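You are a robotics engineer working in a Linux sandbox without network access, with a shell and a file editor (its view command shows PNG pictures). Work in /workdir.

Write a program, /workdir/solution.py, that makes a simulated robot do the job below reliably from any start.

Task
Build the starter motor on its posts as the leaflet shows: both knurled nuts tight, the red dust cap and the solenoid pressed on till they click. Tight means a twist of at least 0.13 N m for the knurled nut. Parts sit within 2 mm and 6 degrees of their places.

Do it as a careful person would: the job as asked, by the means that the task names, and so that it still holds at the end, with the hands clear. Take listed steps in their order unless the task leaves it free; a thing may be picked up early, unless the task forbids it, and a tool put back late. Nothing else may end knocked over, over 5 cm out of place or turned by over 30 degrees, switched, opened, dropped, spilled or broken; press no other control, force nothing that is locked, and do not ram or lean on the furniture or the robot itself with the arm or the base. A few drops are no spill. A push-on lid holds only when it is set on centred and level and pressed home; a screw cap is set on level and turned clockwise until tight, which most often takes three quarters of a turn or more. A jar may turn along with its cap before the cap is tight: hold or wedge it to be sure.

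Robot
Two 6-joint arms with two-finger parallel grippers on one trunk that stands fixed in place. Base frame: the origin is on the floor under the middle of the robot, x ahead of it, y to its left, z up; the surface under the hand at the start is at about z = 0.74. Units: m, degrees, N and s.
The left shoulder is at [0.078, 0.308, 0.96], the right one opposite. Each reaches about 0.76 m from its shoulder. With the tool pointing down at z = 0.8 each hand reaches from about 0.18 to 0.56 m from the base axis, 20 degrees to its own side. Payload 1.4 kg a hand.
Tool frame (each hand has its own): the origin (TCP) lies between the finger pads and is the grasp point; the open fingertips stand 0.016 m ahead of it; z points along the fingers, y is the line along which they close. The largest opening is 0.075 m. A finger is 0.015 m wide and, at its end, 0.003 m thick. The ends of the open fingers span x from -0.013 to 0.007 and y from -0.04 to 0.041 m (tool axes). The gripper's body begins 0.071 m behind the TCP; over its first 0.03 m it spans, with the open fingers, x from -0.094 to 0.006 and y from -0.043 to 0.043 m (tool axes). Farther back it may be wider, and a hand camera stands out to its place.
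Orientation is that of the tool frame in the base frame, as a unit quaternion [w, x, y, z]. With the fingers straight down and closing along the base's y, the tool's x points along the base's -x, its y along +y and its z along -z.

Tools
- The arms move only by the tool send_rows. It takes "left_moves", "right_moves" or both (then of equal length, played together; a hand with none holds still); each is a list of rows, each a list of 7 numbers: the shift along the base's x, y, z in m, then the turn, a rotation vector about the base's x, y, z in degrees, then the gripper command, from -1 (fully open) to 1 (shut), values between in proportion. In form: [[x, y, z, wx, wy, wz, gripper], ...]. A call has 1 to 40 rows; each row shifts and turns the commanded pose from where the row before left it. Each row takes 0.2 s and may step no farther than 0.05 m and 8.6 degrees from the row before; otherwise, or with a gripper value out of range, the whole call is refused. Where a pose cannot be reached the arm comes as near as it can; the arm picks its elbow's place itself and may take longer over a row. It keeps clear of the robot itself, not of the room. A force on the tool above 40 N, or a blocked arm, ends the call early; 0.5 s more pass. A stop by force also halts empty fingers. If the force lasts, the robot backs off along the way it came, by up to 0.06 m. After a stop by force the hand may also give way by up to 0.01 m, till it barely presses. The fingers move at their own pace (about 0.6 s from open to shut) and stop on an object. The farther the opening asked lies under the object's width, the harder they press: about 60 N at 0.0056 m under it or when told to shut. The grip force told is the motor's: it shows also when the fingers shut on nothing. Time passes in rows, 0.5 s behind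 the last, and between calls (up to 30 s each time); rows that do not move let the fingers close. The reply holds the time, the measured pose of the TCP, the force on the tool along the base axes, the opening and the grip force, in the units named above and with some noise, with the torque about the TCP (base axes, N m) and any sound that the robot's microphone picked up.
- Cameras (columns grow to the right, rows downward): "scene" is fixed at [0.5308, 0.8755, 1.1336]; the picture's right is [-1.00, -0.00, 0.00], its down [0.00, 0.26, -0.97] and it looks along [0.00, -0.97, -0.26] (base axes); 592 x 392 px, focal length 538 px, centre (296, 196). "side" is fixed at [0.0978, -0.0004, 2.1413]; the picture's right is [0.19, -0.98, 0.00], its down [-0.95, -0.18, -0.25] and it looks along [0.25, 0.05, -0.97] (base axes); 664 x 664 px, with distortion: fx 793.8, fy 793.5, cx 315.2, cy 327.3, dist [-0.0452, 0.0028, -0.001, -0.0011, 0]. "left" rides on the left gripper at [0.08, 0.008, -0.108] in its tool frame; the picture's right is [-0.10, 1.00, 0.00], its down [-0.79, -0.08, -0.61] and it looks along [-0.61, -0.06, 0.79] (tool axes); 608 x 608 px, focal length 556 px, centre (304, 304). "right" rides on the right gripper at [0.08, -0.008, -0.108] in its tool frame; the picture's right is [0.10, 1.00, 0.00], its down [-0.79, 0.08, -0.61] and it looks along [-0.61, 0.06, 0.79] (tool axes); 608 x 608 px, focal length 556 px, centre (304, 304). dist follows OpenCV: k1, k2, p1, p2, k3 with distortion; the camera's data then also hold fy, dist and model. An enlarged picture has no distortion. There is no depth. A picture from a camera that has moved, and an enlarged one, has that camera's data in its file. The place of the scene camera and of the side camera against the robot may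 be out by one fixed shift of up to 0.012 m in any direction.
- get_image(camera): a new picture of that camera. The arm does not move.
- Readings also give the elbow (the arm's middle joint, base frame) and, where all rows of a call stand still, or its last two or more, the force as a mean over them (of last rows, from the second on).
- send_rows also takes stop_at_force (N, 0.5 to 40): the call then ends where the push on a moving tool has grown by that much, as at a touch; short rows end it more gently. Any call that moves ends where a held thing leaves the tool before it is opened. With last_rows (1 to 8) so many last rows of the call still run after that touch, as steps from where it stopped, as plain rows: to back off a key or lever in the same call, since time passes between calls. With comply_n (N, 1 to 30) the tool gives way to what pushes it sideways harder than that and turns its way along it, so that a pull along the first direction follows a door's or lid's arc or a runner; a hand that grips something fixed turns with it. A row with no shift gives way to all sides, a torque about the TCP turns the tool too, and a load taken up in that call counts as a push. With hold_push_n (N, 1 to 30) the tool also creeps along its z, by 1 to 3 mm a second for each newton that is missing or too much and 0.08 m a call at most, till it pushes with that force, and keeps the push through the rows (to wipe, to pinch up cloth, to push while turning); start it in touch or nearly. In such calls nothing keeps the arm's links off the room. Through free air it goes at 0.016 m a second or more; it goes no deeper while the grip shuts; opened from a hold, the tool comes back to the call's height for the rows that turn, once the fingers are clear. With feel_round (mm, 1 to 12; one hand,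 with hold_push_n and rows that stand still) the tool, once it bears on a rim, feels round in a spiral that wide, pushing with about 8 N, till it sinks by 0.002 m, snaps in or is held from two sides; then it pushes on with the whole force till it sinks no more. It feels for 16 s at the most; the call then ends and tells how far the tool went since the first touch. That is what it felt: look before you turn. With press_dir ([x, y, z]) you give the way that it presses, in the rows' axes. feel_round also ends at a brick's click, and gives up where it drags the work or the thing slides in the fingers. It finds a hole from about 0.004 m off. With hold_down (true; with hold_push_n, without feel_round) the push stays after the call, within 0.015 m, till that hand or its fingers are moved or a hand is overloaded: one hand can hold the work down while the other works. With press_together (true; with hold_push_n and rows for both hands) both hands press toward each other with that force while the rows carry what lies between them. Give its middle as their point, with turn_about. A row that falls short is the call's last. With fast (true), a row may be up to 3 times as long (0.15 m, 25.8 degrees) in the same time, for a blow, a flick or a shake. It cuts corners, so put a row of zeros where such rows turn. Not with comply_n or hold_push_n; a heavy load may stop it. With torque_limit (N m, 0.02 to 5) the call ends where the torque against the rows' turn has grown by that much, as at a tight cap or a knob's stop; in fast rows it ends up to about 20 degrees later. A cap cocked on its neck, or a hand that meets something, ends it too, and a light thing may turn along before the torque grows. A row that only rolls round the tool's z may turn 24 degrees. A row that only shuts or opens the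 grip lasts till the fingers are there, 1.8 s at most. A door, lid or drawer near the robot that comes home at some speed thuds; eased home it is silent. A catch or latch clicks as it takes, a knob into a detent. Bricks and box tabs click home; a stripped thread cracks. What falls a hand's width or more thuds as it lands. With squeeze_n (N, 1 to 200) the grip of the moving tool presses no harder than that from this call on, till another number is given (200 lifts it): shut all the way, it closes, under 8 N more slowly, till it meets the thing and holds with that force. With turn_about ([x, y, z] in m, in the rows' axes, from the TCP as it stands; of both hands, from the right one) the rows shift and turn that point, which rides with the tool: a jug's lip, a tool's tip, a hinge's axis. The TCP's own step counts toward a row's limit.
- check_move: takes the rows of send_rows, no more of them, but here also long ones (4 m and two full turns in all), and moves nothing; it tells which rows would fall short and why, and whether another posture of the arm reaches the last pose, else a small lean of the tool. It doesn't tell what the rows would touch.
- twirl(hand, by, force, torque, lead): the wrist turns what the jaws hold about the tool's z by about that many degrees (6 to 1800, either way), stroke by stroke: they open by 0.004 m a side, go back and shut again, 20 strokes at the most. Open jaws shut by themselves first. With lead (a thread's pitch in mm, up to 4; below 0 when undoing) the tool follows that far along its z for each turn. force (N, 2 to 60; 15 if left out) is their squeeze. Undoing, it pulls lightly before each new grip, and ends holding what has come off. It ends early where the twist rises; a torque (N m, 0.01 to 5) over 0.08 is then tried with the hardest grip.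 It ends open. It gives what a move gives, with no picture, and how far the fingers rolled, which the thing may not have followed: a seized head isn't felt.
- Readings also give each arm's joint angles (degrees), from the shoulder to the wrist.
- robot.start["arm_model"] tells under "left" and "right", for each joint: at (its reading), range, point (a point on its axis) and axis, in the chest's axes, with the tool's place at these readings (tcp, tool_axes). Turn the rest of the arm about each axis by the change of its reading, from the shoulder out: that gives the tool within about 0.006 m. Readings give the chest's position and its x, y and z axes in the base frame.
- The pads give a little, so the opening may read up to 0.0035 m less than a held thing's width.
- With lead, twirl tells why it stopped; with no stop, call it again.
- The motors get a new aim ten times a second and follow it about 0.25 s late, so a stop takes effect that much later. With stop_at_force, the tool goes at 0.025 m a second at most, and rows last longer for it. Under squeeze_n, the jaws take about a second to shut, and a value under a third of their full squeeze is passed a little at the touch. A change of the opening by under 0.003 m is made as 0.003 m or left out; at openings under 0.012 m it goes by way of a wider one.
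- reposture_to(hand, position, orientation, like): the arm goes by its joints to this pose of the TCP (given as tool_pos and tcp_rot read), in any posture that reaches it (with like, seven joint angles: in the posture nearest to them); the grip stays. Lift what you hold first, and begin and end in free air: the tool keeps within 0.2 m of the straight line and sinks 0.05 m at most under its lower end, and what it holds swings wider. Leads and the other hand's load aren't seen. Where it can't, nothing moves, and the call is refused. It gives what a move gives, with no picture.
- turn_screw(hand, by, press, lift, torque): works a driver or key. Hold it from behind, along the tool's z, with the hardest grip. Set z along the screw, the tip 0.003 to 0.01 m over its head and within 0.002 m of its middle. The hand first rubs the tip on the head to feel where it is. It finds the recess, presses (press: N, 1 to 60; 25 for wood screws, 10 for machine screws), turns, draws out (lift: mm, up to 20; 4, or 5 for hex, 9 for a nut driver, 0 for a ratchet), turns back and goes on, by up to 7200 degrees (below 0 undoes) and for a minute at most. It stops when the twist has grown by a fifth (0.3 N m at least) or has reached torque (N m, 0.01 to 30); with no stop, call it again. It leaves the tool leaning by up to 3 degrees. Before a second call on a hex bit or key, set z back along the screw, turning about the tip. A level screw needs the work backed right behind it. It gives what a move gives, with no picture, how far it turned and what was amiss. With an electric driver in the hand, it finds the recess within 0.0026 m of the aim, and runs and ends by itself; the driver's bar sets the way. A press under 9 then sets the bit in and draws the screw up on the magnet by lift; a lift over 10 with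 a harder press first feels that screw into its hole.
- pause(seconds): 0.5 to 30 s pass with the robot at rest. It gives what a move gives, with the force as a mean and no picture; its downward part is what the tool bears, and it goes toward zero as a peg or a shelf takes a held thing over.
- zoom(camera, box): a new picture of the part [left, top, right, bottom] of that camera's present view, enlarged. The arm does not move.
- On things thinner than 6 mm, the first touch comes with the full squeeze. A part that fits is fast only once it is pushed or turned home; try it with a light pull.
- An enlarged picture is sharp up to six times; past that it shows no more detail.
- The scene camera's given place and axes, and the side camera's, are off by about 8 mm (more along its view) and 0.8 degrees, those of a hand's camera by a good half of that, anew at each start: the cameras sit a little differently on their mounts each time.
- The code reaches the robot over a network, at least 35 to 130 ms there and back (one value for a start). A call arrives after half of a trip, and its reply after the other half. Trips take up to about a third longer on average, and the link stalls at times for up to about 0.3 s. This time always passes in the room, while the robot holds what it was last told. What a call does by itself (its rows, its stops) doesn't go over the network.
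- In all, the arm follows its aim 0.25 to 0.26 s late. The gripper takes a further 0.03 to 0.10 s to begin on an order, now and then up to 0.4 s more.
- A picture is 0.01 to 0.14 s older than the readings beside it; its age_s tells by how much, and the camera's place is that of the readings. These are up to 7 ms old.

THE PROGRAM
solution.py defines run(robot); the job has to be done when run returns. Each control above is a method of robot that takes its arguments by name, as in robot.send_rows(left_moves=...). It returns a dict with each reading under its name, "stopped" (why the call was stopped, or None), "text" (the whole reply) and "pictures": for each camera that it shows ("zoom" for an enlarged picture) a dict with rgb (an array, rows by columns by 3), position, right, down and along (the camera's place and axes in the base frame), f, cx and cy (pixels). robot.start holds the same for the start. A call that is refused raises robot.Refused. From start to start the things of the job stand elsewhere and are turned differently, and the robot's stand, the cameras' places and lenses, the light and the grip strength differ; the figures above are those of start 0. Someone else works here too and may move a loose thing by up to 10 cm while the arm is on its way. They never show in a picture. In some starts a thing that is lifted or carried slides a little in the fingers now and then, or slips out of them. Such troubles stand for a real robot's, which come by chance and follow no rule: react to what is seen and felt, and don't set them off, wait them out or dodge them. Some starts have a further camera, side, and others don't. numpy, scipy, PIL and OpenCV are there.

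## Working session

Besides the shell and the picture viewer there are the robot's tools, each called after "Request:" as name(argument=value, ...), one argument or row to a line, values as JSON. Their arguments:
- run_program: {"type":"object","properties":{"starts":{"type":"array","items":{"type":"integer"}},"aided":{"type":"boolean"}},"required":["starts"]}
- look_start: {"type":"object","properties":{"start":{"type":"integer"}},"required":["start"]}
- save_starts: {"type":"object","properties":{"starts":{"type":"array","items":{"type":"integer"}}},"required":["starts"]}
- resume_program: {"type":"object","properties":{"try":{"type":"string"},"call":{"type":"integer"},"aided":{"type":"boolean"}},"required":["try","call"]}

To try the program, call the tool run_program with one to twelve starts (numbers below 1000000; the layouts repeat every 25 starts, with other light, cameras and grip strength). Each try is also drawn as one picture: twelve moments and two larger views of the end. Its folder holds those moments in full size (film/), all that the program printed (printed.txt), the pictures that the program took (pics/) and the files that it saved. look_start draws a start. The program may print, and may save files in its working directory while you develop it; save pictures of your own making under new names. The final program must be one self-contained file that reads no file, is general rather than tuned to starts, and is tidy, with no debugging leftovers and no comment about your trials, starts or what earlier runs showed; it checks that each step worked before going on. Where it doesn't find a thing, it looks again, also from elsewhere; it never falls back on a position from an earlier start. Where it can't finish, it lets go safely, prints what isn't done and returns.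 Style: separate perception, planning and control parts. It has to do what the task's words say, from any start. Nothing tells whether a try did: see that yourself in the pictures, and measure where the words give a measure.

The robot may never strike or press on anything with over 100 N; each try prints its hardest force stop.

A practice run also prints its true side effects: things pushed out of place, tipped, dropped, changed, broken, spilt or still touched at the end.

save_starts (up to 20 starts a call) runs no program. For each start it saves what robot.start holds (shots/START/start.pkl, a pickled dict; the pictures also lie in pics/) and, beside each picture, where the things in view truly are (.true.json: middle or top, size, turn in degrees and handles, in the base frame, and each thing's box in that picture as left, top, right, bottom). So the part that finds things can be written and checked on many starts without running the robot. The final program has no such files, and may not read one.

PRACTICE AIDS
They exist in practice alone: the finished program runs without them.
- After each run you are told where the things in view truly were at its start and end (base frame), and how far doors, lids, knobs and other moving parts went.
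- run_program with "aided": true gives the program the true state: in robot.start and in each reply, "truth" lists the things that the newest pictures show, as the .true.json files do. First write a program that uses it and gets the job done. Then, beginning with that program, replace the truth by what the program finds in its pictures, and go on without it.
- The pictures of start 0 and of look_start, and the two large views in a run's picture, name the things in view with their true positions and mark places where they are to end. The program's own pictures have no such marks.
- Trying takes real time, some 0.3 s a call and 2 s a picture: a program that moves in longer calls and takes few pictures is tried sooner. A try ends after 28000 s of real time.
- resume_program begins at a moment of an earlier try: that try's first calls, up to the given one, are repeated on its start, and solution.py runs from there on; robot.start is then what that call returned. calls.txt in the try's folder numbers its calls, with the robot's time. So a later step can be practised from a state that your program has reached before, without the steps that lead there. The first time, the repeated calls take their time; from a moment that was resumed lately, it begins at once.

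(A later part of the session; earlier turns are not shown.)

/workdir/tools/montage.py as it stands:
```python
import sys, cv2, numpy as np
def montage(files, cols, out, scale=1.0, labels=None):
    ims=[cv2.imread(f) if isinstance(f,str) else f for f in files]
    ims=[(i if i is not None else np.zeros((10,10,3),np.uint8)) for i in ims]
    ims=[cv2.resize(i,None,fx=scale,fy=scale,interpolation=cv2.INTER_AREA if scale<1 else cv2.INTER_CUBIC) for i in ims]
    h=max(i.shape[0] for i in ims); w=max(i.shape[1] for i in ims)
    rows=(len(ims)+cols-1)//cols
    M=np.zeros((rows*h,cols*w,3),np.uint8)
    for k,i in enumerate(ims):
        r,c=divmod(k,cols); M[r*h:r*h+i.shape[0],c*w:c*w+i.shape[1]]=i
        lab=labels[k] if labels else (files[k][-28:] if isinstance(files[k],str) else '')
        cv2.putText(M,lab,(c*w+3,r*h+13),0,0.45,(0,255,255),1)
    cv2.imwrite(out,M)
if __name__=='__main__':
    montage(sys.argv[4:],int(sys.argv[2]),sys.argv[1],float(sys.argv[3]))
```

View /workdir/scratch/m1.png

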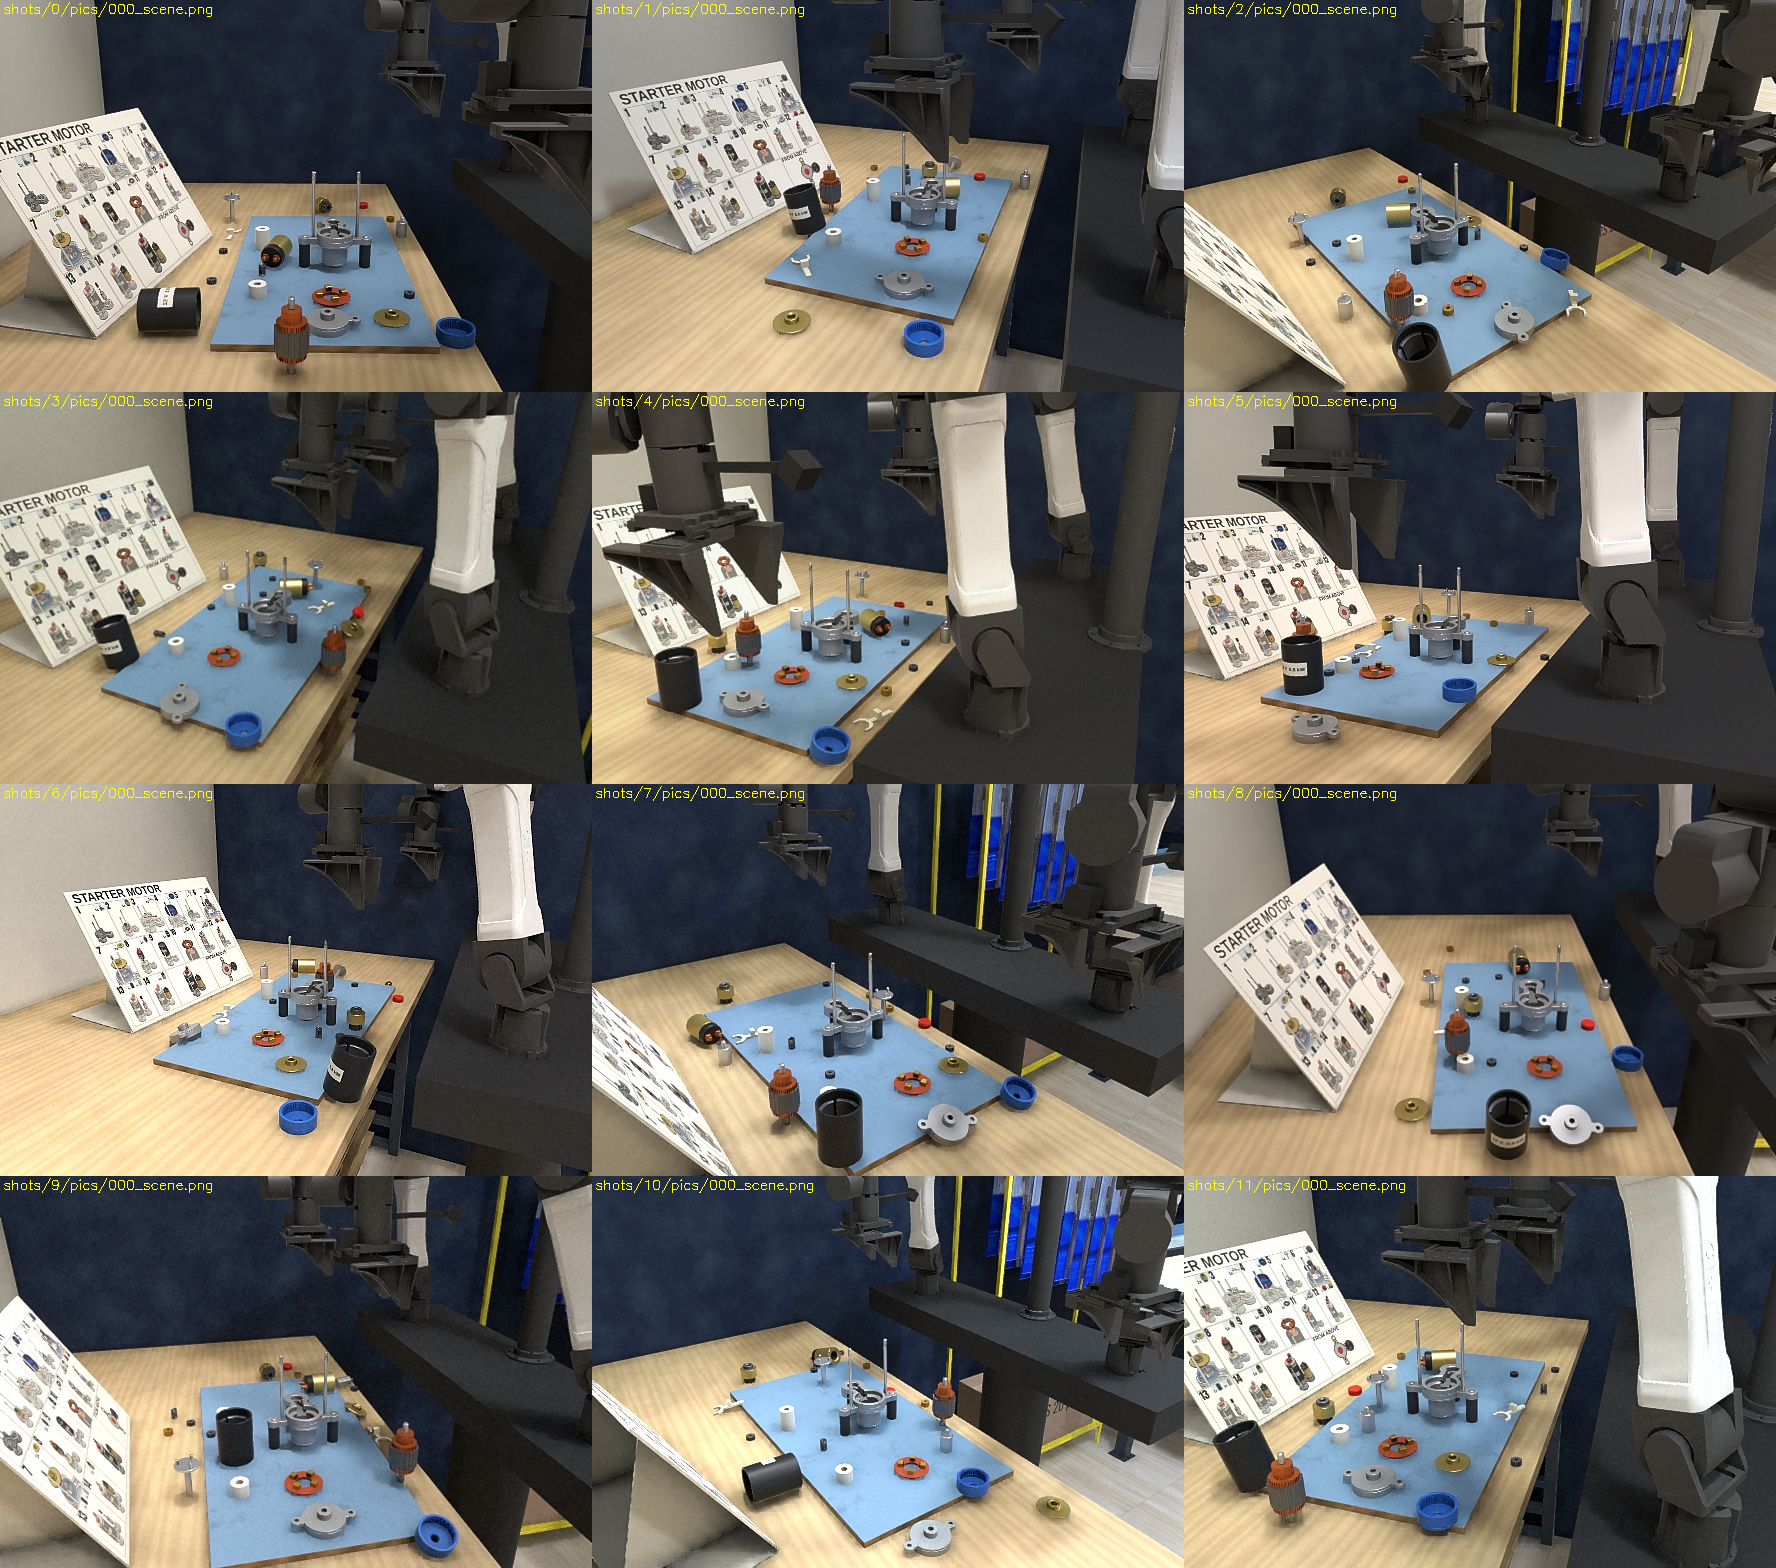

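View /workdir/scratch/m3.png

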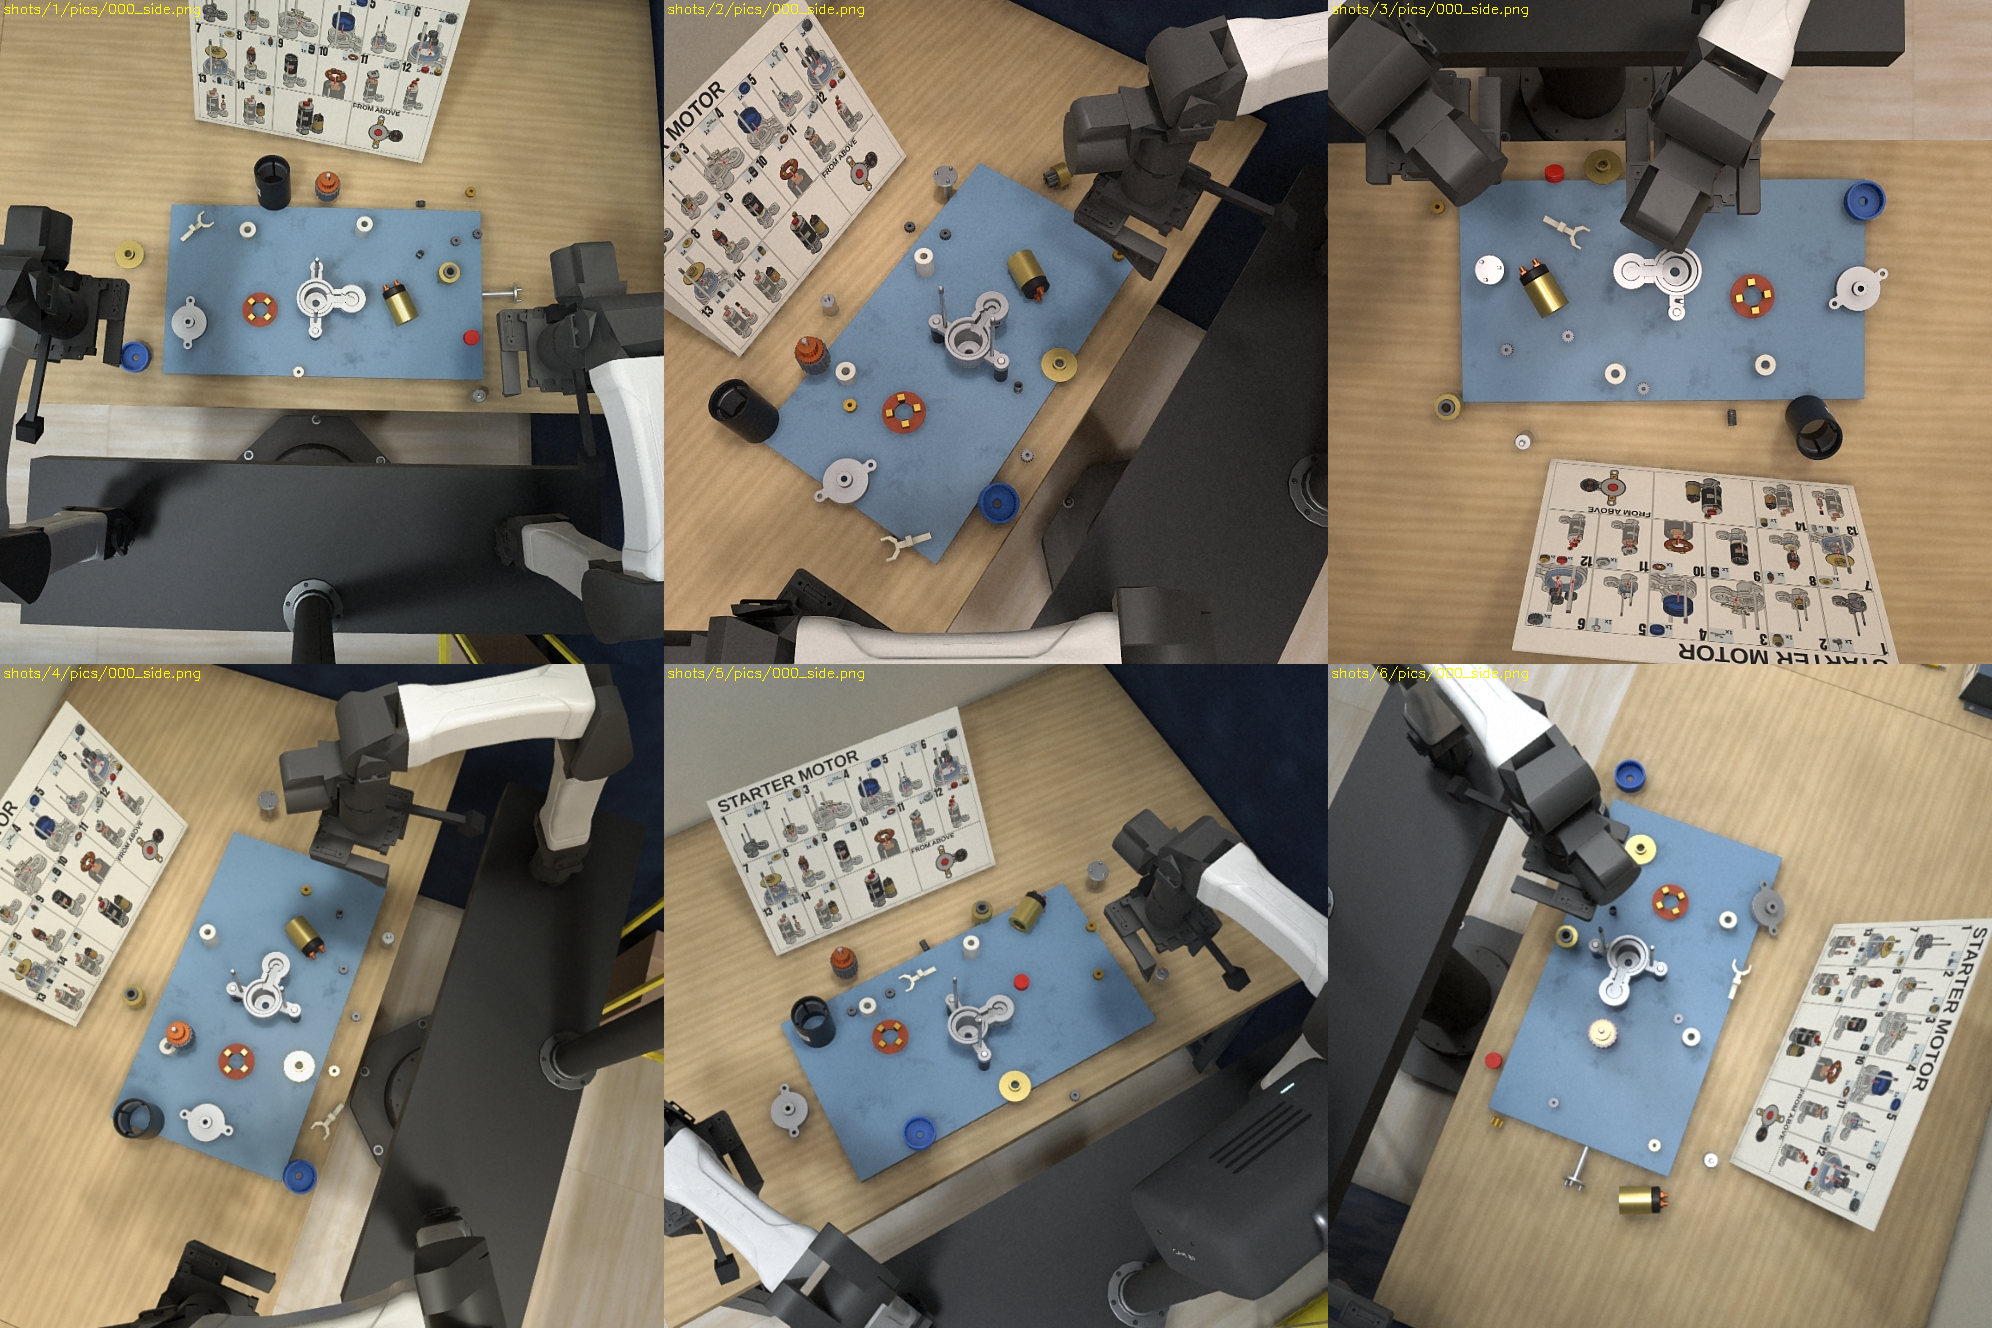

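```bash
cd /workdir; cat > solution.py <<'E'
import numpy as np, time, os, sys
def run(robot):
    print(os.getcwd(), sys.path, os.listdir('.'), os.path.exists('/workdir/shots'))
    print([m for m in dir(robot) if not m.startswith('__')])
    print({k:v for k,v in robot.start.items() if k=='truth'})
    t=time.time()
    # leaflet through the side camera
    x0,y0=30,30
    for j in range(3):
        for i in range(3):
            r=robot.zoom(camera='side',box=[x0+i*100,y0+j*85,x0+i*100+111,y0+j*85+111])
            print(time.time()-t, {k:(v if k!='rgb' else v.shape) for k,v in r['pictures']['zoom'].items()}, r['t'])
    print(r['text'])
    print(r.keys())
E
```

```text
(no output)
```

Request:
run_program(
  starts=[5],
  aided=true,
)

```text
start 5: the program crashed; ended at 0 s after 1 calls; force stops 0; side effects: none; picture: runs/003_start5/film.png
truly, at the start (base frame, m): pinion drive middle [0.615, -0.127, 0.761], turned 156.0 degrees; shift fork middle [0.564, 0.025, 0.76], turned -90.0 degrees; ring gear middle [0.323, 0.15, 0.762], turned 129.0 degrees; planet carrier middle [0.572, -0.333, 0.773], turned -18.0 degrees; planet gear middle [0.259, -0.098, 0.744], turned -115.0 degrees; planet gear middle [0.562, 0.151, 0.756], turned 166.0 degrees; planet gear middle [0.56, 0.081, 0.756], turned -108.0 degrees; gear cover plate middle [0.318, -0.02, 0.758], turned 177.0 degrees; starter armature middle [0.632, 0.126, 0.791], turned -103.0 degrees; field frame middle [0.56, 0.215, 0.792], turned -177.0 degrees; brush plate middle [0.491, 0.116, 0.759], turned 158.0 degrees; end bracket middle [0.46, 0.313, 0.752], turned -103.0 degrees; solenoid plunger middle [0.362, -0.332, 0.762], turned -76.0 degrees; return spring middle [0.614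, -0.013, 0.746], turned -91.0 degrees; knurled nut middle [0.5, -0.279, 0.758], turned -118.0 degrees; knurled nut middle [0.417, -0.241, 0.758], turned -38.0 degrees
truly, at the end (base frame, m): pinion drive middle [0.615, -0.127, 0.761], turned 156.0 degrees; shift fork middle [0.564, 0.025, 0.76], turned -90.0 degrees; ring gear middle [0.323, 0.15, 0.762], turned 129.0 degrees; planet carrier middle [0.572, -0.333, 0.773], turned -18.0 degrees; planet gear middle [0.259, -0.098, 0.744], turned -115.0 degrees; planet gear middle [0.562, 0.151, 0.756], turned 166.0 degrees; planet gear middle [0.56, 0.081, 0.756], turned -108.0 degrees; gear cover plate middle [0.318, -0.02, 0.758], turned 177.0 degrees; starter armature middle [0.632, 0.126, 0.791], turned -103.0 degrees; field frame middle [0.56, 0.215, 0.792], turned -177.0 degrees; brush plate middle [0.491, 0.116, 0.759], turned 158.0 degrees; end bracket middle [0.46, 0.313, 0.752], turned -103.0 degrees; solenoid plunger middle [0.362, -0.332, 0.762], turned -76.0 degrees; return spring middle [0.614, -0.013, 0.746], turned -91.0 degrees; knurled nut middle [0.5, -0.279, 0.758], turned -118.0 degrees; knurled nut middle [0.417, -0.241, 0.758], turned -38.0 degrees
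.762], 'size': [0.052, 0.052, 0.02], 'yaw': 129.0, 'tilt': 0, 'foot_top_z': [0.752, 0.772]}, {'name': 'planet carrier', 'centre': [0.572, -0.333, 0.773], 'size': [0.037, 0.037, 0.067], 'yaw': -18.0, 'tilt': 0, 'foot_top_z': [0.74, 0.807]}, {'name': 'planet gear', 'centre': [0.259, -0.098, 0.744], 'size': [0.016, 0.016, 0.008], 'yaw': -115.0, 'tilt': 0, 'foot_top_z': [0.74, 0.748]}, {'name': 'planet gear', 'centre': [0.562, 0.151, 0.756], 'size': [0.016, 0.016, 0.008], 'yaw': 166.0, 'tilt': 0, 'foot_top_z': [0.752, 0.76]}, {'name': 'planet gear', 'centre': [0.56, 0.081, 0.756], 'size': [0.016, 0.016, 0.008], 'yaw': -108.0, 'tilt': 0, 'foot_top_z': [0.752, 0.76]}, {'name': 'gear cover plate', 'centre': [0.318, -0.02, 0.758], 'size': [0.052, 0.052, 0.013], 'yaw': 177.0, 'tilt': 0, 'foot_top_z': [0.752, 0.765]}, {'name': 'starter armature', 'centre': [0.632, 0.126, 0.791], 'size': [0.042, 0.042, 0.102], 'yaw': -103.0, 'tilt': 0, 'foot_top_z': [0.74, 0.842]}, {'name': 'field frame', 'centre': [0.56, 0.215, 0.792], 'size': [0.06, 0.06, 0.08], 'yaw': -177.0, 'tilt': 0, 'foot_top_z': [0.752, 0.832]}, {'name': 'brush plate', 'centre': [0.491, 0.116, 0.759], 'size': [0.06, 0.06, 0.014], 'yaw': 158.0, 'tilt': 0, 'foot_top_z': [0.752, 0.766]}, {'name': 'end bracket', 'centre': [0.46, 0.313, 0.752], 'size': [0.06, 0.092, 0.024], 'yaw': -103.0, 'tilt': 0, 'foot_top_z': [0.74, 0.764]}, {'name': 'solenoid plunger', 'centre': [0.362, -0.332, 0.762], 'size': [0.022, 0.022, 0.045], 'yaw': -76.0, 'tilt': 0, 'foot_top_z': [0.74, 0.785]}, {'name': 'return spring', 'centre': [0.614, -0.013, 0.746], 'size': [0.013, 0.013, 0.022], 'yaw': -91.0, 'tilt': 90, 'foot_top_z': [0.738, 0.754]}, {'name': 'knurled nut', 'centre': [0.5, -0.279, 0.758], 'size': [0.018, 0.018, 0.012], 'yaw': -118.0, 'tilt':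 0, 'foot_top_z': [0.752, 0.764]}, {'name': 'knurled nut', 'centre': [0.417, -0.241, 0.758], 'size': [0.018, 0.018, 0.012], 'yaw': -38.0, 'tilt': 0, 'foot_top_z': [0.752, 0.764]}]}
Traceback (most recent call last):
  File "solution.py", line 12, in run
    print(time.time()-t, {k:(v if k!='rgb' else v.shape) for k,v in r['pictures']['zoom'].items()}, r['t'])
                                                                                                    ~^^^^^
KeyError: 't'
```

```bash
cd /workdir; ls -R runs/003_start5; head -c 900 runs/003_start5/printed.txt; cat runs/003_start5/calls.txt; cat runs/003_start5/pics/*zoom.json; sed -i "s/, r\['t'\])/)/" solution.py
```

```text
runs/003_start5:
calls.txt
film
film.png
pics
printed.txt
solution.py

runs/003_start5/film:
00_0s.png
01_0s.png
02_0s.png
03_0s.png
04_0s.png
05_0s.png
06_0s.png
07_0s.png
08_0s.png
09_0s.png
10_0s.png
11_0s.png

runs/003_start5/pics:
000_left.json
000_left.png
000_right.json
000_right.png
000_scene.json
000_scene.png
000_side.json
000_side.png
001_zoom.json
001_zoom.png
['Refused', '_answer', '_n', 'start']
{'truth': [{'name': 'pinion drive', 'centre': [0.615, -0.127, 0.761], 'size': [0.036, 0.036, 0.042], 'yaw': 156.0, 'tilt': 0, 'foot_top_z': [0.74, 0.782]}, {'name': 'shift fork', 'centre': [0.564, 0.025, 0.76], 'size': [0.063, 0.03, 0.016], 'yaw': -90.0, 'tilt': 0, 'foot_top_z': [0.752, 0.768]}, {'name': 'ring gear', 'centre': [0.323, 0.15, 0.762], 'size': [0.052, 0.052, 0.02], 'yaw': 129.0,1 0.1 s zoom
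{"position": [-0.0093, 0.2392, 2.1269], "right": [-0.4921, -0.8705, 0.0], "down": [-0.8003, 0.4524, -0.3936], "along": [0.3426, -0.1937, -0.9193], "f": 5187.5, "cx": 1690.1, "cy": 1762.1, "age_s": 0.129}
```

Request:
run_program(
  starts=[5],
)

```text
start 5: the program ran to its end; ended at 1 s after 9 calls; force stops 0; side effects: none; picture: runs/004_start5/film.png
truly, at the start (base frame, m): pinion drive middle [0.615, -0.127, 0.761], turned 156.0 degrees; shift fork middle [0.564, 0.025, 0.76], turned -90.0 degrees; ring gear middle [0.323, 0.15, 0.762], turned 129.0 degrees; planet carrier middle [0.572, -0.333, 0.773], turned -18.0 degrees; planet gear middle [0.259, -0.098, 0.744], turned -115.0 degrees; planet gear middle [0.562, 0.151, 0.756], turned 166.0 degrees; planet gear middle [0.56, 0.081, 0.756], turned -108.0 degrees; gear cover plate middle [0.318, -0.02, 0.758], turned 177.0 degrees; starter armature middle [0.632, 0.126, 0.791], turned -103.0 degrees; field frame middle [0.56, 0.215, 0.792], turned -177.0 degrees; brush plate middle [0.491, 0.116, 0.759], turned 158.0 degrees; end bracket middle [0.46, 0.313, 0.752], turned -103.0 degrees; solenoid plunger middle [0.362, -0.332, 0.762], turned -76.0 degrees; return spring middle [0.614, -0.013, 0.746], turned -91.0 degrees; knurled nut middle [0.5, -0.279, 0.758], turned -118.0 degrees; knurled nut middle [0.417, -0.241, 0.758], turned -38.0 degrees
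truly, at the end (base frame, m): pinion drive middle [0.615, -0.127, 0.761], turned 156.0 degrees; shift fork middle [0.564, 0.025, 0.76], turned -90.0 degrees; ring gear middle [0.323, 0.15, 0.762], turned 129.0 degrees; planet carrier middle [0.572, -0.333, 0.773], turned -18.0 degrees; planet gear middle [0.259, -0.098, 0.744], turned -115.0 degrees; planet gear middle [0.562, 0.151, 0.756], turned 166.0 degrees; planet gear middle [0.56, 0.081, 0.756], turned -108.0 degrees; gear cover plate middle [0.318, -0.02, 0.758], turned 177.0 degrees; starter armature middle [0.632, 0.126, 0.791], turned -103.0 degrees; field frame middle [0.56, 0.215, 0.792], turned -177.0 degrees; brush plate middle [0.491, 0.116, 0.759], turned 158.0 degrees; end bracket middle [0.46, 0.313, 0.752], turned -103.0 degrees; solenoid plunger middle [0.362, -0.332, 0.762], turned -76.0 degrees; return spring middle [0.614, -0.013, 0.746], turned -91.0 degrees; knurled nut middle [0.5, -0.279, 0.758], turned -118.0 degrees; knurled nut middle [0.417, -0.241, 0.758], turned -38.0 degrees
'along': array([ 0.3426, -0.1937, -0.9193]), 'f': 5187.5, 'cx': 1690.1, 'cy': 1762.1, 'age_s': 0.129, 'rgb': (664, 664, 3)}
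1.3511099815368652 {'position': array([-0.0093,  0.2392,  2.1269]), 'right': array([-0.4921, -0.8705,  0.    ]), 'down': array([-0.8003,  0.4524, -0.3936]), 'along': array([ 0.3426, -0.1937, -0.9193]), 'f': 5211.2, 'cx': 1100.9, 'cy': 1766.2, 'age_s': 0.096, 'rgb': (664, 664, 3)}
1.9745018482208252 {'position': array([-0.0093,  0.2392,  2.1269]), 'right': array([-0.4921, -0.8705,  0.    ]), 'down': array([-0.8003,  0.4524, -0.3936]), 'along': array([ 0.3426, -0.1937, -0.9193]), 'f': 5227.2, 'cx': 507.8, 'cy': 1769.6, 'age_s': 0.062, 'rgb': (664, 664, 3)}
2.6081020832061768 {'position': array([-0.0093,  0.2392,  2.1269]), 'right': array([-0.4921, -0.8705,  0.    ]), 'down': array([-0.8003,  0.4524, -0.3936]), 'along': array([ 0.3426, -0.1937, -0.9193]), 'f': 5215.2, 'cx': 1695.1, 'cy': 1262.9, 'age_s': 0.096, 'rgb': (664, 664, 3)}
3.323479413986206 {'position': array([-0.0093,  0.2392,  2.1269]), 'right': array([-0.4921, -0.8705,  0.    ]), 'down': array([-0.8003,  0.4524, -0.3936]), 'along': array([ 0.3426, -0.1937, -0.9193]), 'f': 5243.2, 'cx': 1104.4, 'cy': 1266.3, 'age_s': 0.062, 'rgb': (664, 664, 3)}
3.9194538593292236 {'position': array([-0.0093,  0.2392,  2.1269]), 'right': array([-0.4921, -0.8705,  0.    ]), 'down': array([-0.8003,  0.4524, -0.3936]), 'along': array([ 0.3426, -0.1937, -0.9193]), 'f': 5255.3, 'cx': 509.0, 'cy': 1267.6, 'age_s': 0.096, 'rgb': (664, 664, 3)}
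4.489078521728516 {'position': array([-0.0093,  0.2392,  2.1269]), 'right': array([-0.4921, -0.8705,  0.    ]), 'down': array([-0.8003,  0.4524, -0.3936]), 'along': array([ 0.3426, -0.1937, -0.9193]), 'f': 5231.2, 'cx': 1697.7, 'cy': 759.2, 'age_s': 0.063, 'rgb': (664, 664, 3)}
5.099708318710327 {'position': array([-0.0093,  0.2392,  2.1269]), 'right': array([-0.4921, -0.8705,  0.    ]), 'down': array([-0.8003,  0.4524, -0.3936]), 'along': array([ 0.3426, -0.1937, -0.9193]), 'f': 5263.4, 'cx': 1106.6, 'cy': 761.0, 'age_s': 0.086, 'rgb': (664, 664, 3)}
5.743743658065796 {'position': array([-0.0093,  0.2392,  2.1269]), 'right': array([-0.4921, -0.8705,  0.    ]), 'down': array([-0.8003,  0.4524, -0.3936]), 'along': array([ 0.3426, -0.1937, -0.9193]), 'f': 5271.5, 'cx': 509.3, 'cy': 761.2, 'age_s': 0.109, 'rgb': (664, 664, 3)}
5.97 times; it has an f, cx and cy of its own
dict_keys(['stopped', 'text', '5.97 times; it has an f, cx and cy of its own', 'pictures'])
```

```bash
cd /workdir; python3 tools/montage.py scratch/m1.png 3 1.0 runs/004_start5/pics/00[1-9]_zoom.png
```

```text
(no output)
```

View /workdir/scratch/m1.png

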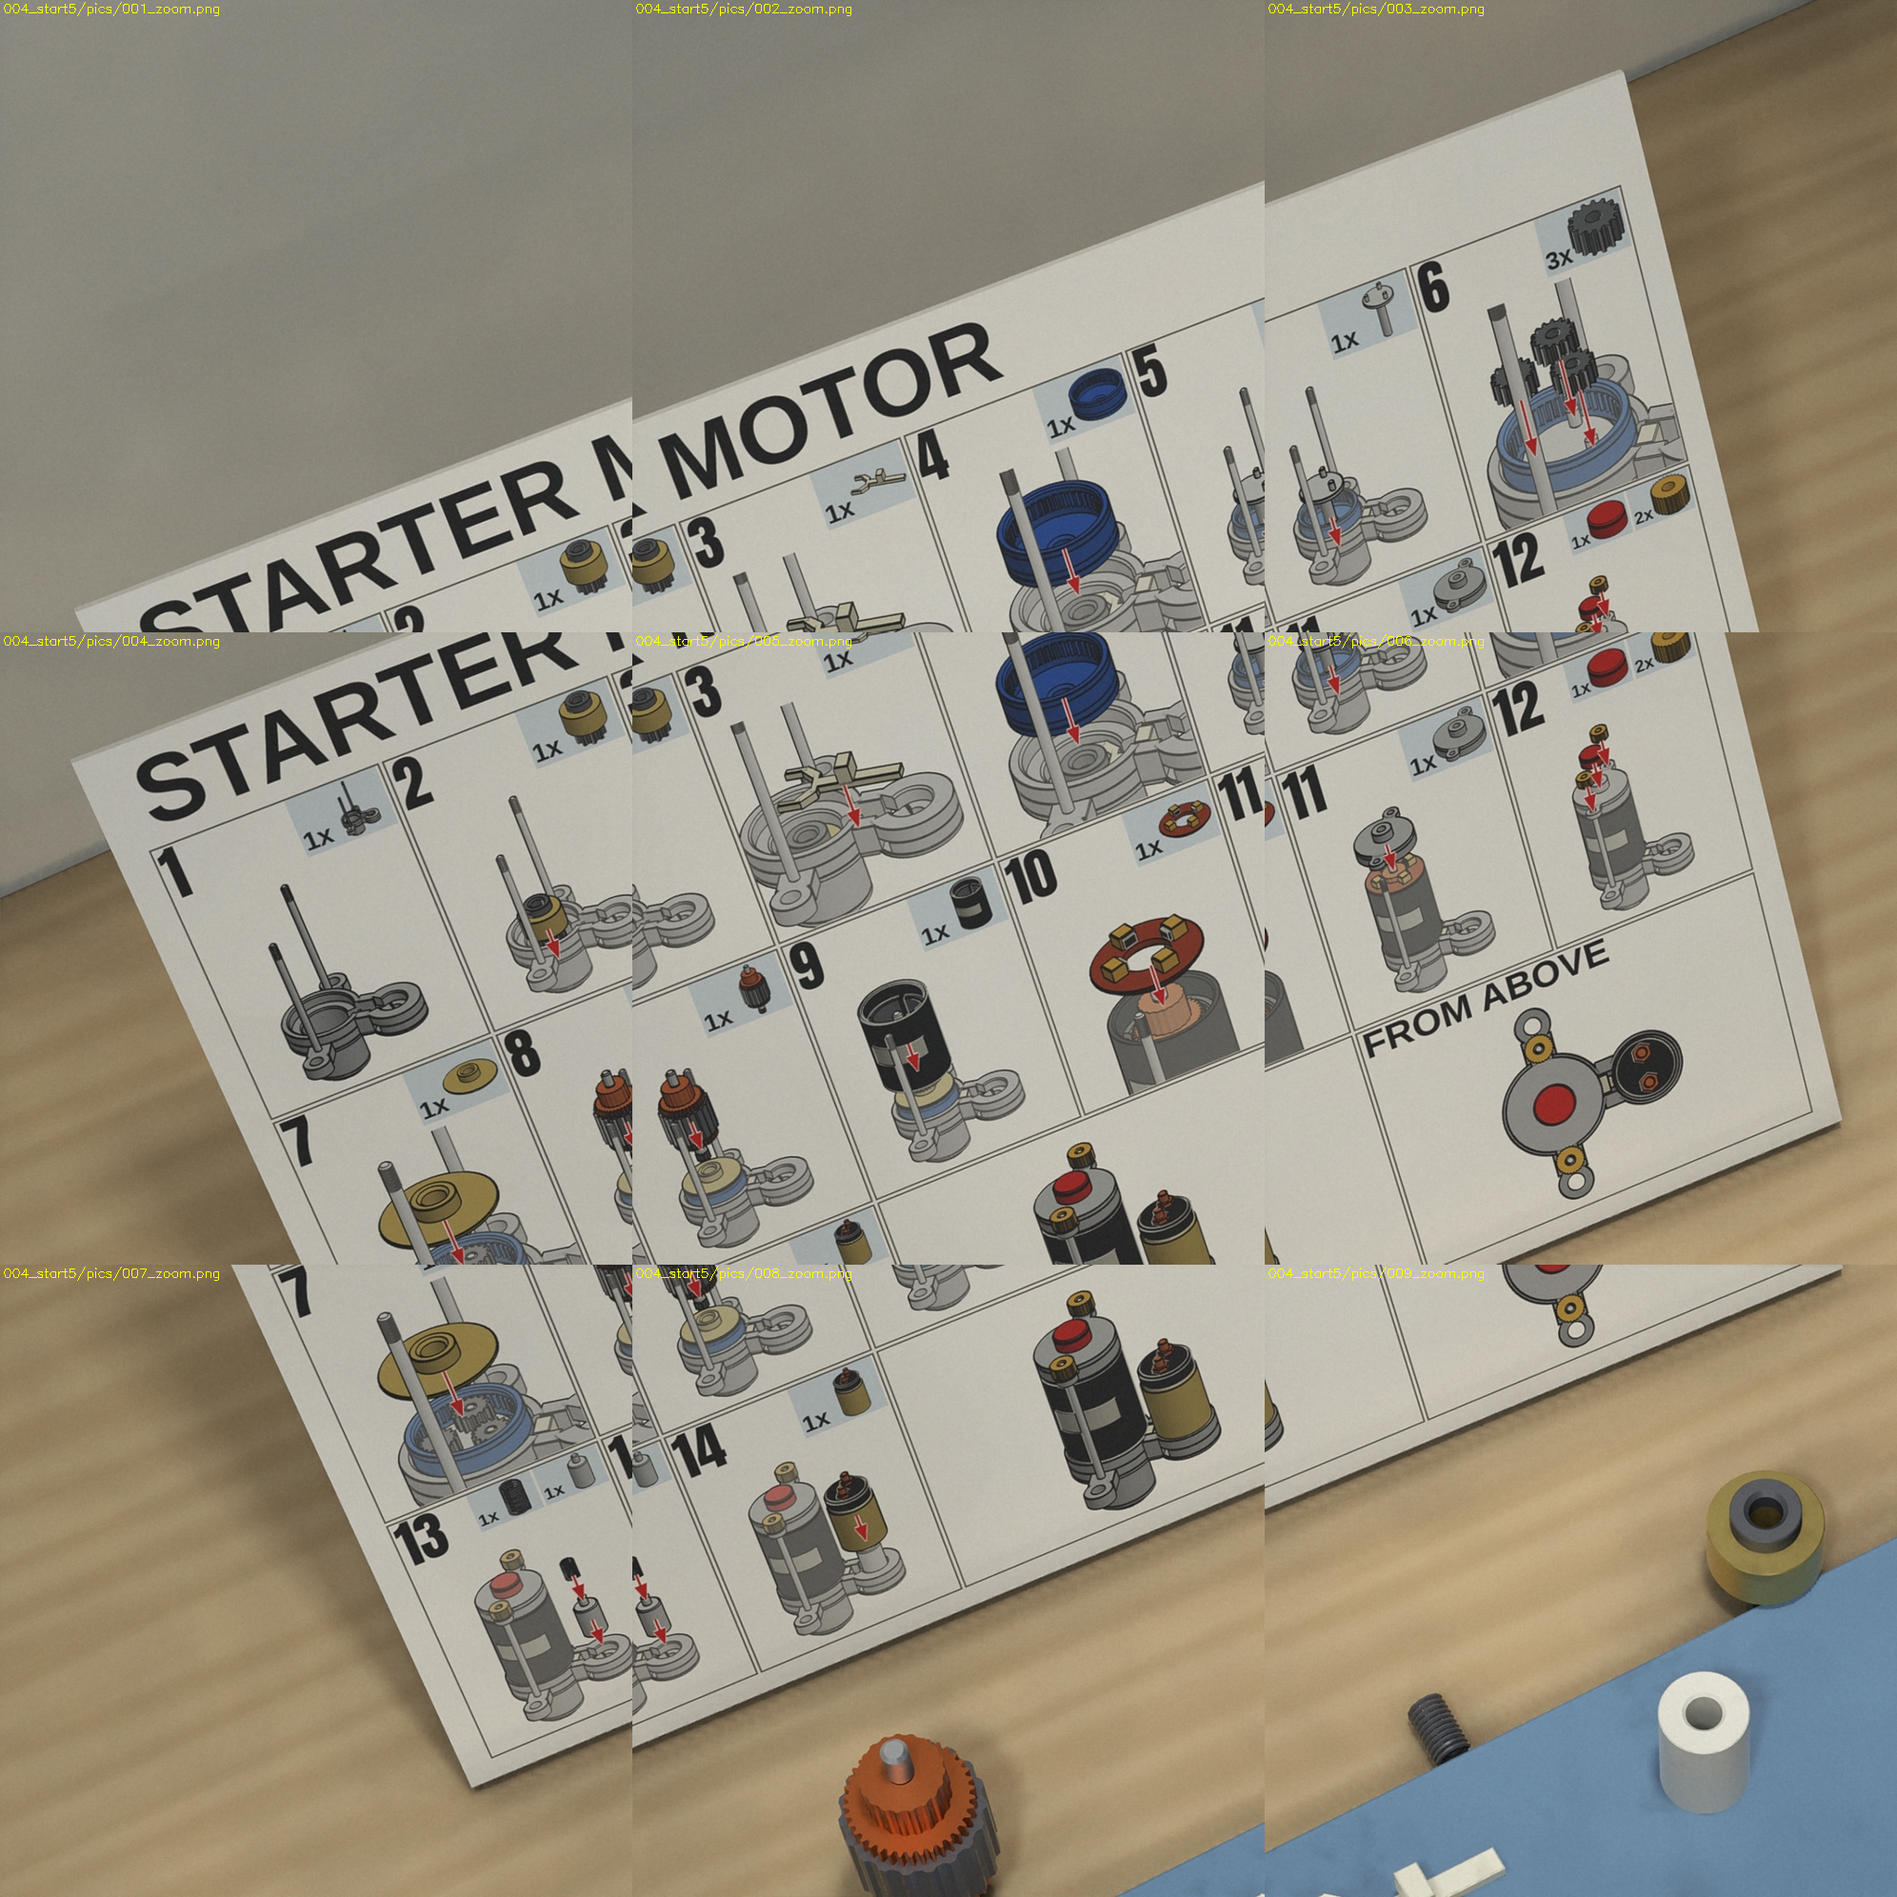

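View /workdir/runs/004_start5/film.png

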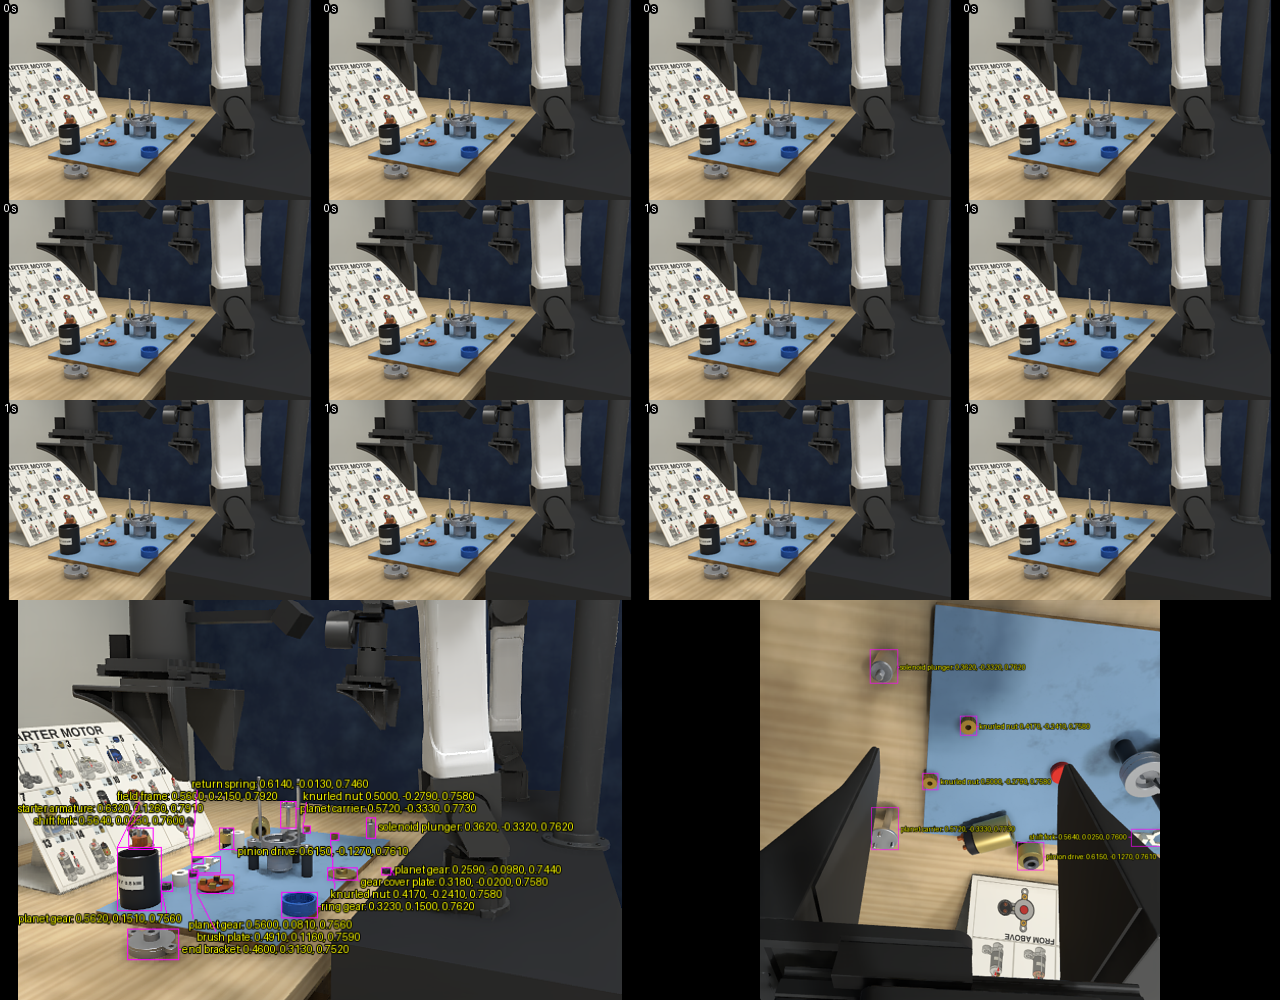

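```bash
cd /workdir; cat > solution.py <<'E'
import numpy as np, time, os, sys
def run(robot):
    def show(tag,r,t0):
        print(tag,'real %.2f'%(time.time()-t0),r['t'],r['left_tool_pos'],r['left_tcp_rot'],r['left_wrist_force'],r['left_joint angles'],r['stopped'],list(r.get('pictures',{})))
    t0=time.time(); r=robot.send_rows(left_moves=[[0,0,0,0,0,0,-1]]); show('still',r,t0); print(r['text'])
    t0=time.time(); r=robot.send_rows(left_moves=[[0.02,-0.03,-0.01,0,0,0,-1]]*5); show('move',r,t0)
    for k in range(3):
        t0=time.time(); r=robot.send_rows(left_moves=[[0,0,0,0,0,0,-1]]); show('still',r,t0)
    for k in range(8):
        t0=time.time(); r=robot.send_rows(left_moves=[[0.001,0,0,0,0,0,-1]]); show('+1mm x',r,t0)
    for k in range(8):
        t0=time.time(); r=robot.send_rows(left_moves=[[-0.001,0,0,0,0,0,-1]]); show('-1mm x',r,t0)
    for k in range(8):
        t0=time.time(); r=robot.send_rows(left_moves=[[0,0,0.001,0,0,0,-1]]); show('+1mm z',r,t0)
    for k in range(8):
        t0=time.time(); r=robot.send_rows(left_moves=[[0,0,-0.001,0,0,0,-1]]); show('-1mm z',r,t0)
    for k in range(8):
        t0=time.time(); r=robot.send_rows(left_moves=[[0,0.001,0,0,0,0,-1]]); show('+1mm y',r,t0)
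    t0=time.time(); r=robot.send_rows(left_moves=[[0,0,0,0,0,0,-1]]*40); show('40 rows',r,t0)
    t0=time.time(); r=robot.pause(seconds=2); show('pause',r,t0); print(r['text'])
    t0=time.time(); r=robot.check_move(left_moves=[[0.3,-0.2,0,0,0,0,-1]]); print(time.time()-t0,r)
    t0=time.time(); r=robot.get_image(camera='left'); print(time.time()-t0,r['text'],r.keys())
    t0=time.time(); r=robot.zoom(camera='left',box=[200,200,400,300]); print(time.time()-t0,r['text'],r['pictures']['zoom']['rgb'].shape)
    t0=time.time(); r=robot.zoom(camera='scene',box=[200,200,300,300]); print(time.time()-t0,r['text'],r['pictures']['zoom']['rgb'].shape)
    t0=time.time(); r=robot.reposture_to(hand='left',position=[0.35,0.3,0.95],orientation=[0,0,1,0]); show('reposture',r,t0); print(r['text'])
E
```

```text
(no output)
```

Request:
run_program(
  starts=[5],
)

```text
start 5: the program ran to its end; ended at 48 s after 52 calls; force stops 0; side effects: none; picture: runs/005_start5/film.png
truly, at the start (base frame, m): pinion drive middle [0.615, -0.127, 0.761], turned 156.0 degrees; shift fork middle [0.564, 0.025, 0.76], turned -90.0 degrees; ring gear middle [0.323, 0.15, 0.762], turned 129.0 degrees; planet carrier middle [0.572, -0.333, 0.773], turned -18.0 degrees; planet gear middle [0.259, -0.098, 0.744], turned -115.0 degrees; planet gear middle [0.562, 0.151, 0.756], turned 166.0 degrees; planet gear middle [0.56, 0.081, 0.756], turned -108.0 degrees; gear cover plate middle [0.318, -0.02, 0.758], turned 177.0 degrees; starter armature middle [0.632, 0.126, 0.791], turned -103.0 degrees; field frame middle [0.56, 0.215, 0.792], turned -177.0 degrees; brush plate middle [0.491, 0.116, 0.759], turned 158.0 degrees; end bracket middle [0.46, 0.313, 0.752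], turned -103.0 degrees; solenoid plunger middle [0.362, -0.332, 0.762], turned -76.0 degrees; return spring middle [0.614, -0.013, 0.746], turned -91.0 degrees; knurled nut middle [0.5, -0.279, 0.758], turned -118.0 degrees; knurled nut middle [0.417, -0.241, 0.758], turned -38.0 degrees
truly, at the end (base frame, m): pinion drive middle [0.615, -0.127, 0.761], turned 156.0 degrees; shift fork middle [0.564, 0.025, 0.76], turned -90.0 degrees; ring gear middle [0.323, 0.15, 0.762], turned 129.0 degrees; planet carrier middle [0.572, -0.333, 0.773], turned -18.0 degrees; planet gear middle [0.259, -0.098, 0.744], turned -115.0 degrees; planet gear middle [0.562, 0.151, 0.756], turned 166.0 degrees; planet gear middle [0.56, 0.081, 0.756], turned -108.0 degrees; gear cover plate middle [0.318, -0.02, 0.758], turned 177.0 degrees; starter armature middle [0.632, 0.126, 0.791], turned -103.0 degrees; field frame middle [0.56, 0.215, 0.792], turned -177.0 degrees; brush plate middle [0.491, 0.116, 0.759], turned 158.0 degrees; end bracket middle [0.46, 0.313, 0.752], turned -103.0 degrees; solenoid plunger middle [0.362, -0.332, 0.762], turned -76.0 degrees; return spring middle [0.614, -0.013, 0.746], turned -91.0 degrees; knurled nut middle [0.5, -0.279, 0.758], turned -118.0 degrees; knurled nut middle [0.417, -0.241, 0.758], turned -38.0 degrees
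6 [0.3912, 0.2754, 0.9577] [-0.006, -0.003, 1.0, 0.003] [4.5, -1.0, 0.5] [3.8, 23.8, 0.0, 80.9, 76.0, 90.3, 4.1] None []
pause real 1.64 47.1 [0.3911, 0.2755, 0.9577] [-0.006, -0.003, 1.0, 0.003] [3.1, -1.3, 1.4] [3.8, 23.8, 0.0, 80.9, 76.0, 90.3, 4.1] None []
t: 47.1
left_tool_pos: [0.3911, 0.2755, 0.9577]
left_tcp_rot: [-0.006, -0.003, 1.0, 0.003]
left_wrist_force: [3.1, -1.3, 1.4]
left_mean force: [3.14, -0.6, 0.63]
left_torque: [-0.06, 0.09, 0.05]
left_width: 0.0749
left_grasp_force: 0.1
left_joint angles: [3.8, 23.8, 0.0, 80.9, 76.0, 90.3, 4.1]
left_elbow: [0.186, 0.2922, 1.2021]
right_tool_pos: [0.3042, -0.2507, 1.012]
right_tcp_rot: [-0.001, 0.0, 1.0, 0.003]
right_wrist_force: [-0.3, 0.5, 0.0]
right_mean force: [0.08, -0.1, -0.06]
right_torque: [0.02, 0.0, 0.03]
right_width: 0.0749
right_grasp_force: 0.0
right_joint angles: [9.5, 4.7, 0.0, 92.4, 82.9, 89.6, 9.6]
right_elbow: [0.1011, -0.2931, 1.2226]
chest position: [-0.0, -0.0001, 0.9599]
chest axes: [[1.0, 0.0, 0.0], [0.0, 1.0, 0.0], [0.0, 0.0, 1.0]]
0.1377713680267334 {'stopped': None, 'text': 'left hand would fall short: row 1 (row 1: joint 4 at its end (1 is at the shoulder); short by 0.276 m and 0.0 degrees; no clear posture reaches the last pose from here)', 'left hand would fall short': 'row 1 (row 1: joint 4 at its end (1 is at the shoulder); short by 0.276 m and 0.0 degrees; no clear posture reaches the last pose from here)', 'pictures': {}}
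0.7098038196563721 taken dict_keys(['stopped', 'text', 'taken', 'pictures'])
0.5929222106933594 3.04 times; it has an f, cx and cy of its own (608, 608, 3)
0.49288392066955566 3.92 times; it has an f, cx and cy of its own (392, 592, 3)
reposture real 0.66 48.5 [0.3517, 0.2991, 0.9492] [-0.003, -0.003, 1.0, 0.001] [4.8, -0.3, 2.2] [0.2, 14.5, 0.0, 95.3, 70.5, 90.1, 0.5] None []
t: 48.5
left_tool_pos: [0.3517, 0.2991, 0.9492]
left_tcp_rot: [-0.003, -0.003, 1.0, 0.001]
left_wrist_force: [4.8, -0.3, 2.2]
left_torque: [0.01, 0.06, 0.02]
left_width: 0.0749
left_grasp_force: 0.1
left_joint angles: [0.2, 14.5, 0.0, 95.3, 70.5, 90.1, 0.5]
left_elbow: [0.1459, 0.3, 1.216]
right_tool_pos: [0.3042, -0.2505, 1.012]
right_tcp_rot: [-0.001, 0.0, 1.0, 0.003]
right_wrist_force: [-0.2, 0.3, 0.0]
right_torque: [-0.01, 0.02, 0.01]
right_width: 0.0749
right_grasp_force: 0.0
right_joint angles: [9.6, 4.7, 0.0, 92.4, 82.9, 89.6, 9.6]
right_elbow: [0.1011, -0.2931, 1.2226]
chest position: [-0.0, -0.0001, 0.9599]
chest axes: [[1.0, 0.0, 0.0], [0.0, 1.0, 0.0], [0.0, 0.0, 1.0]]
```

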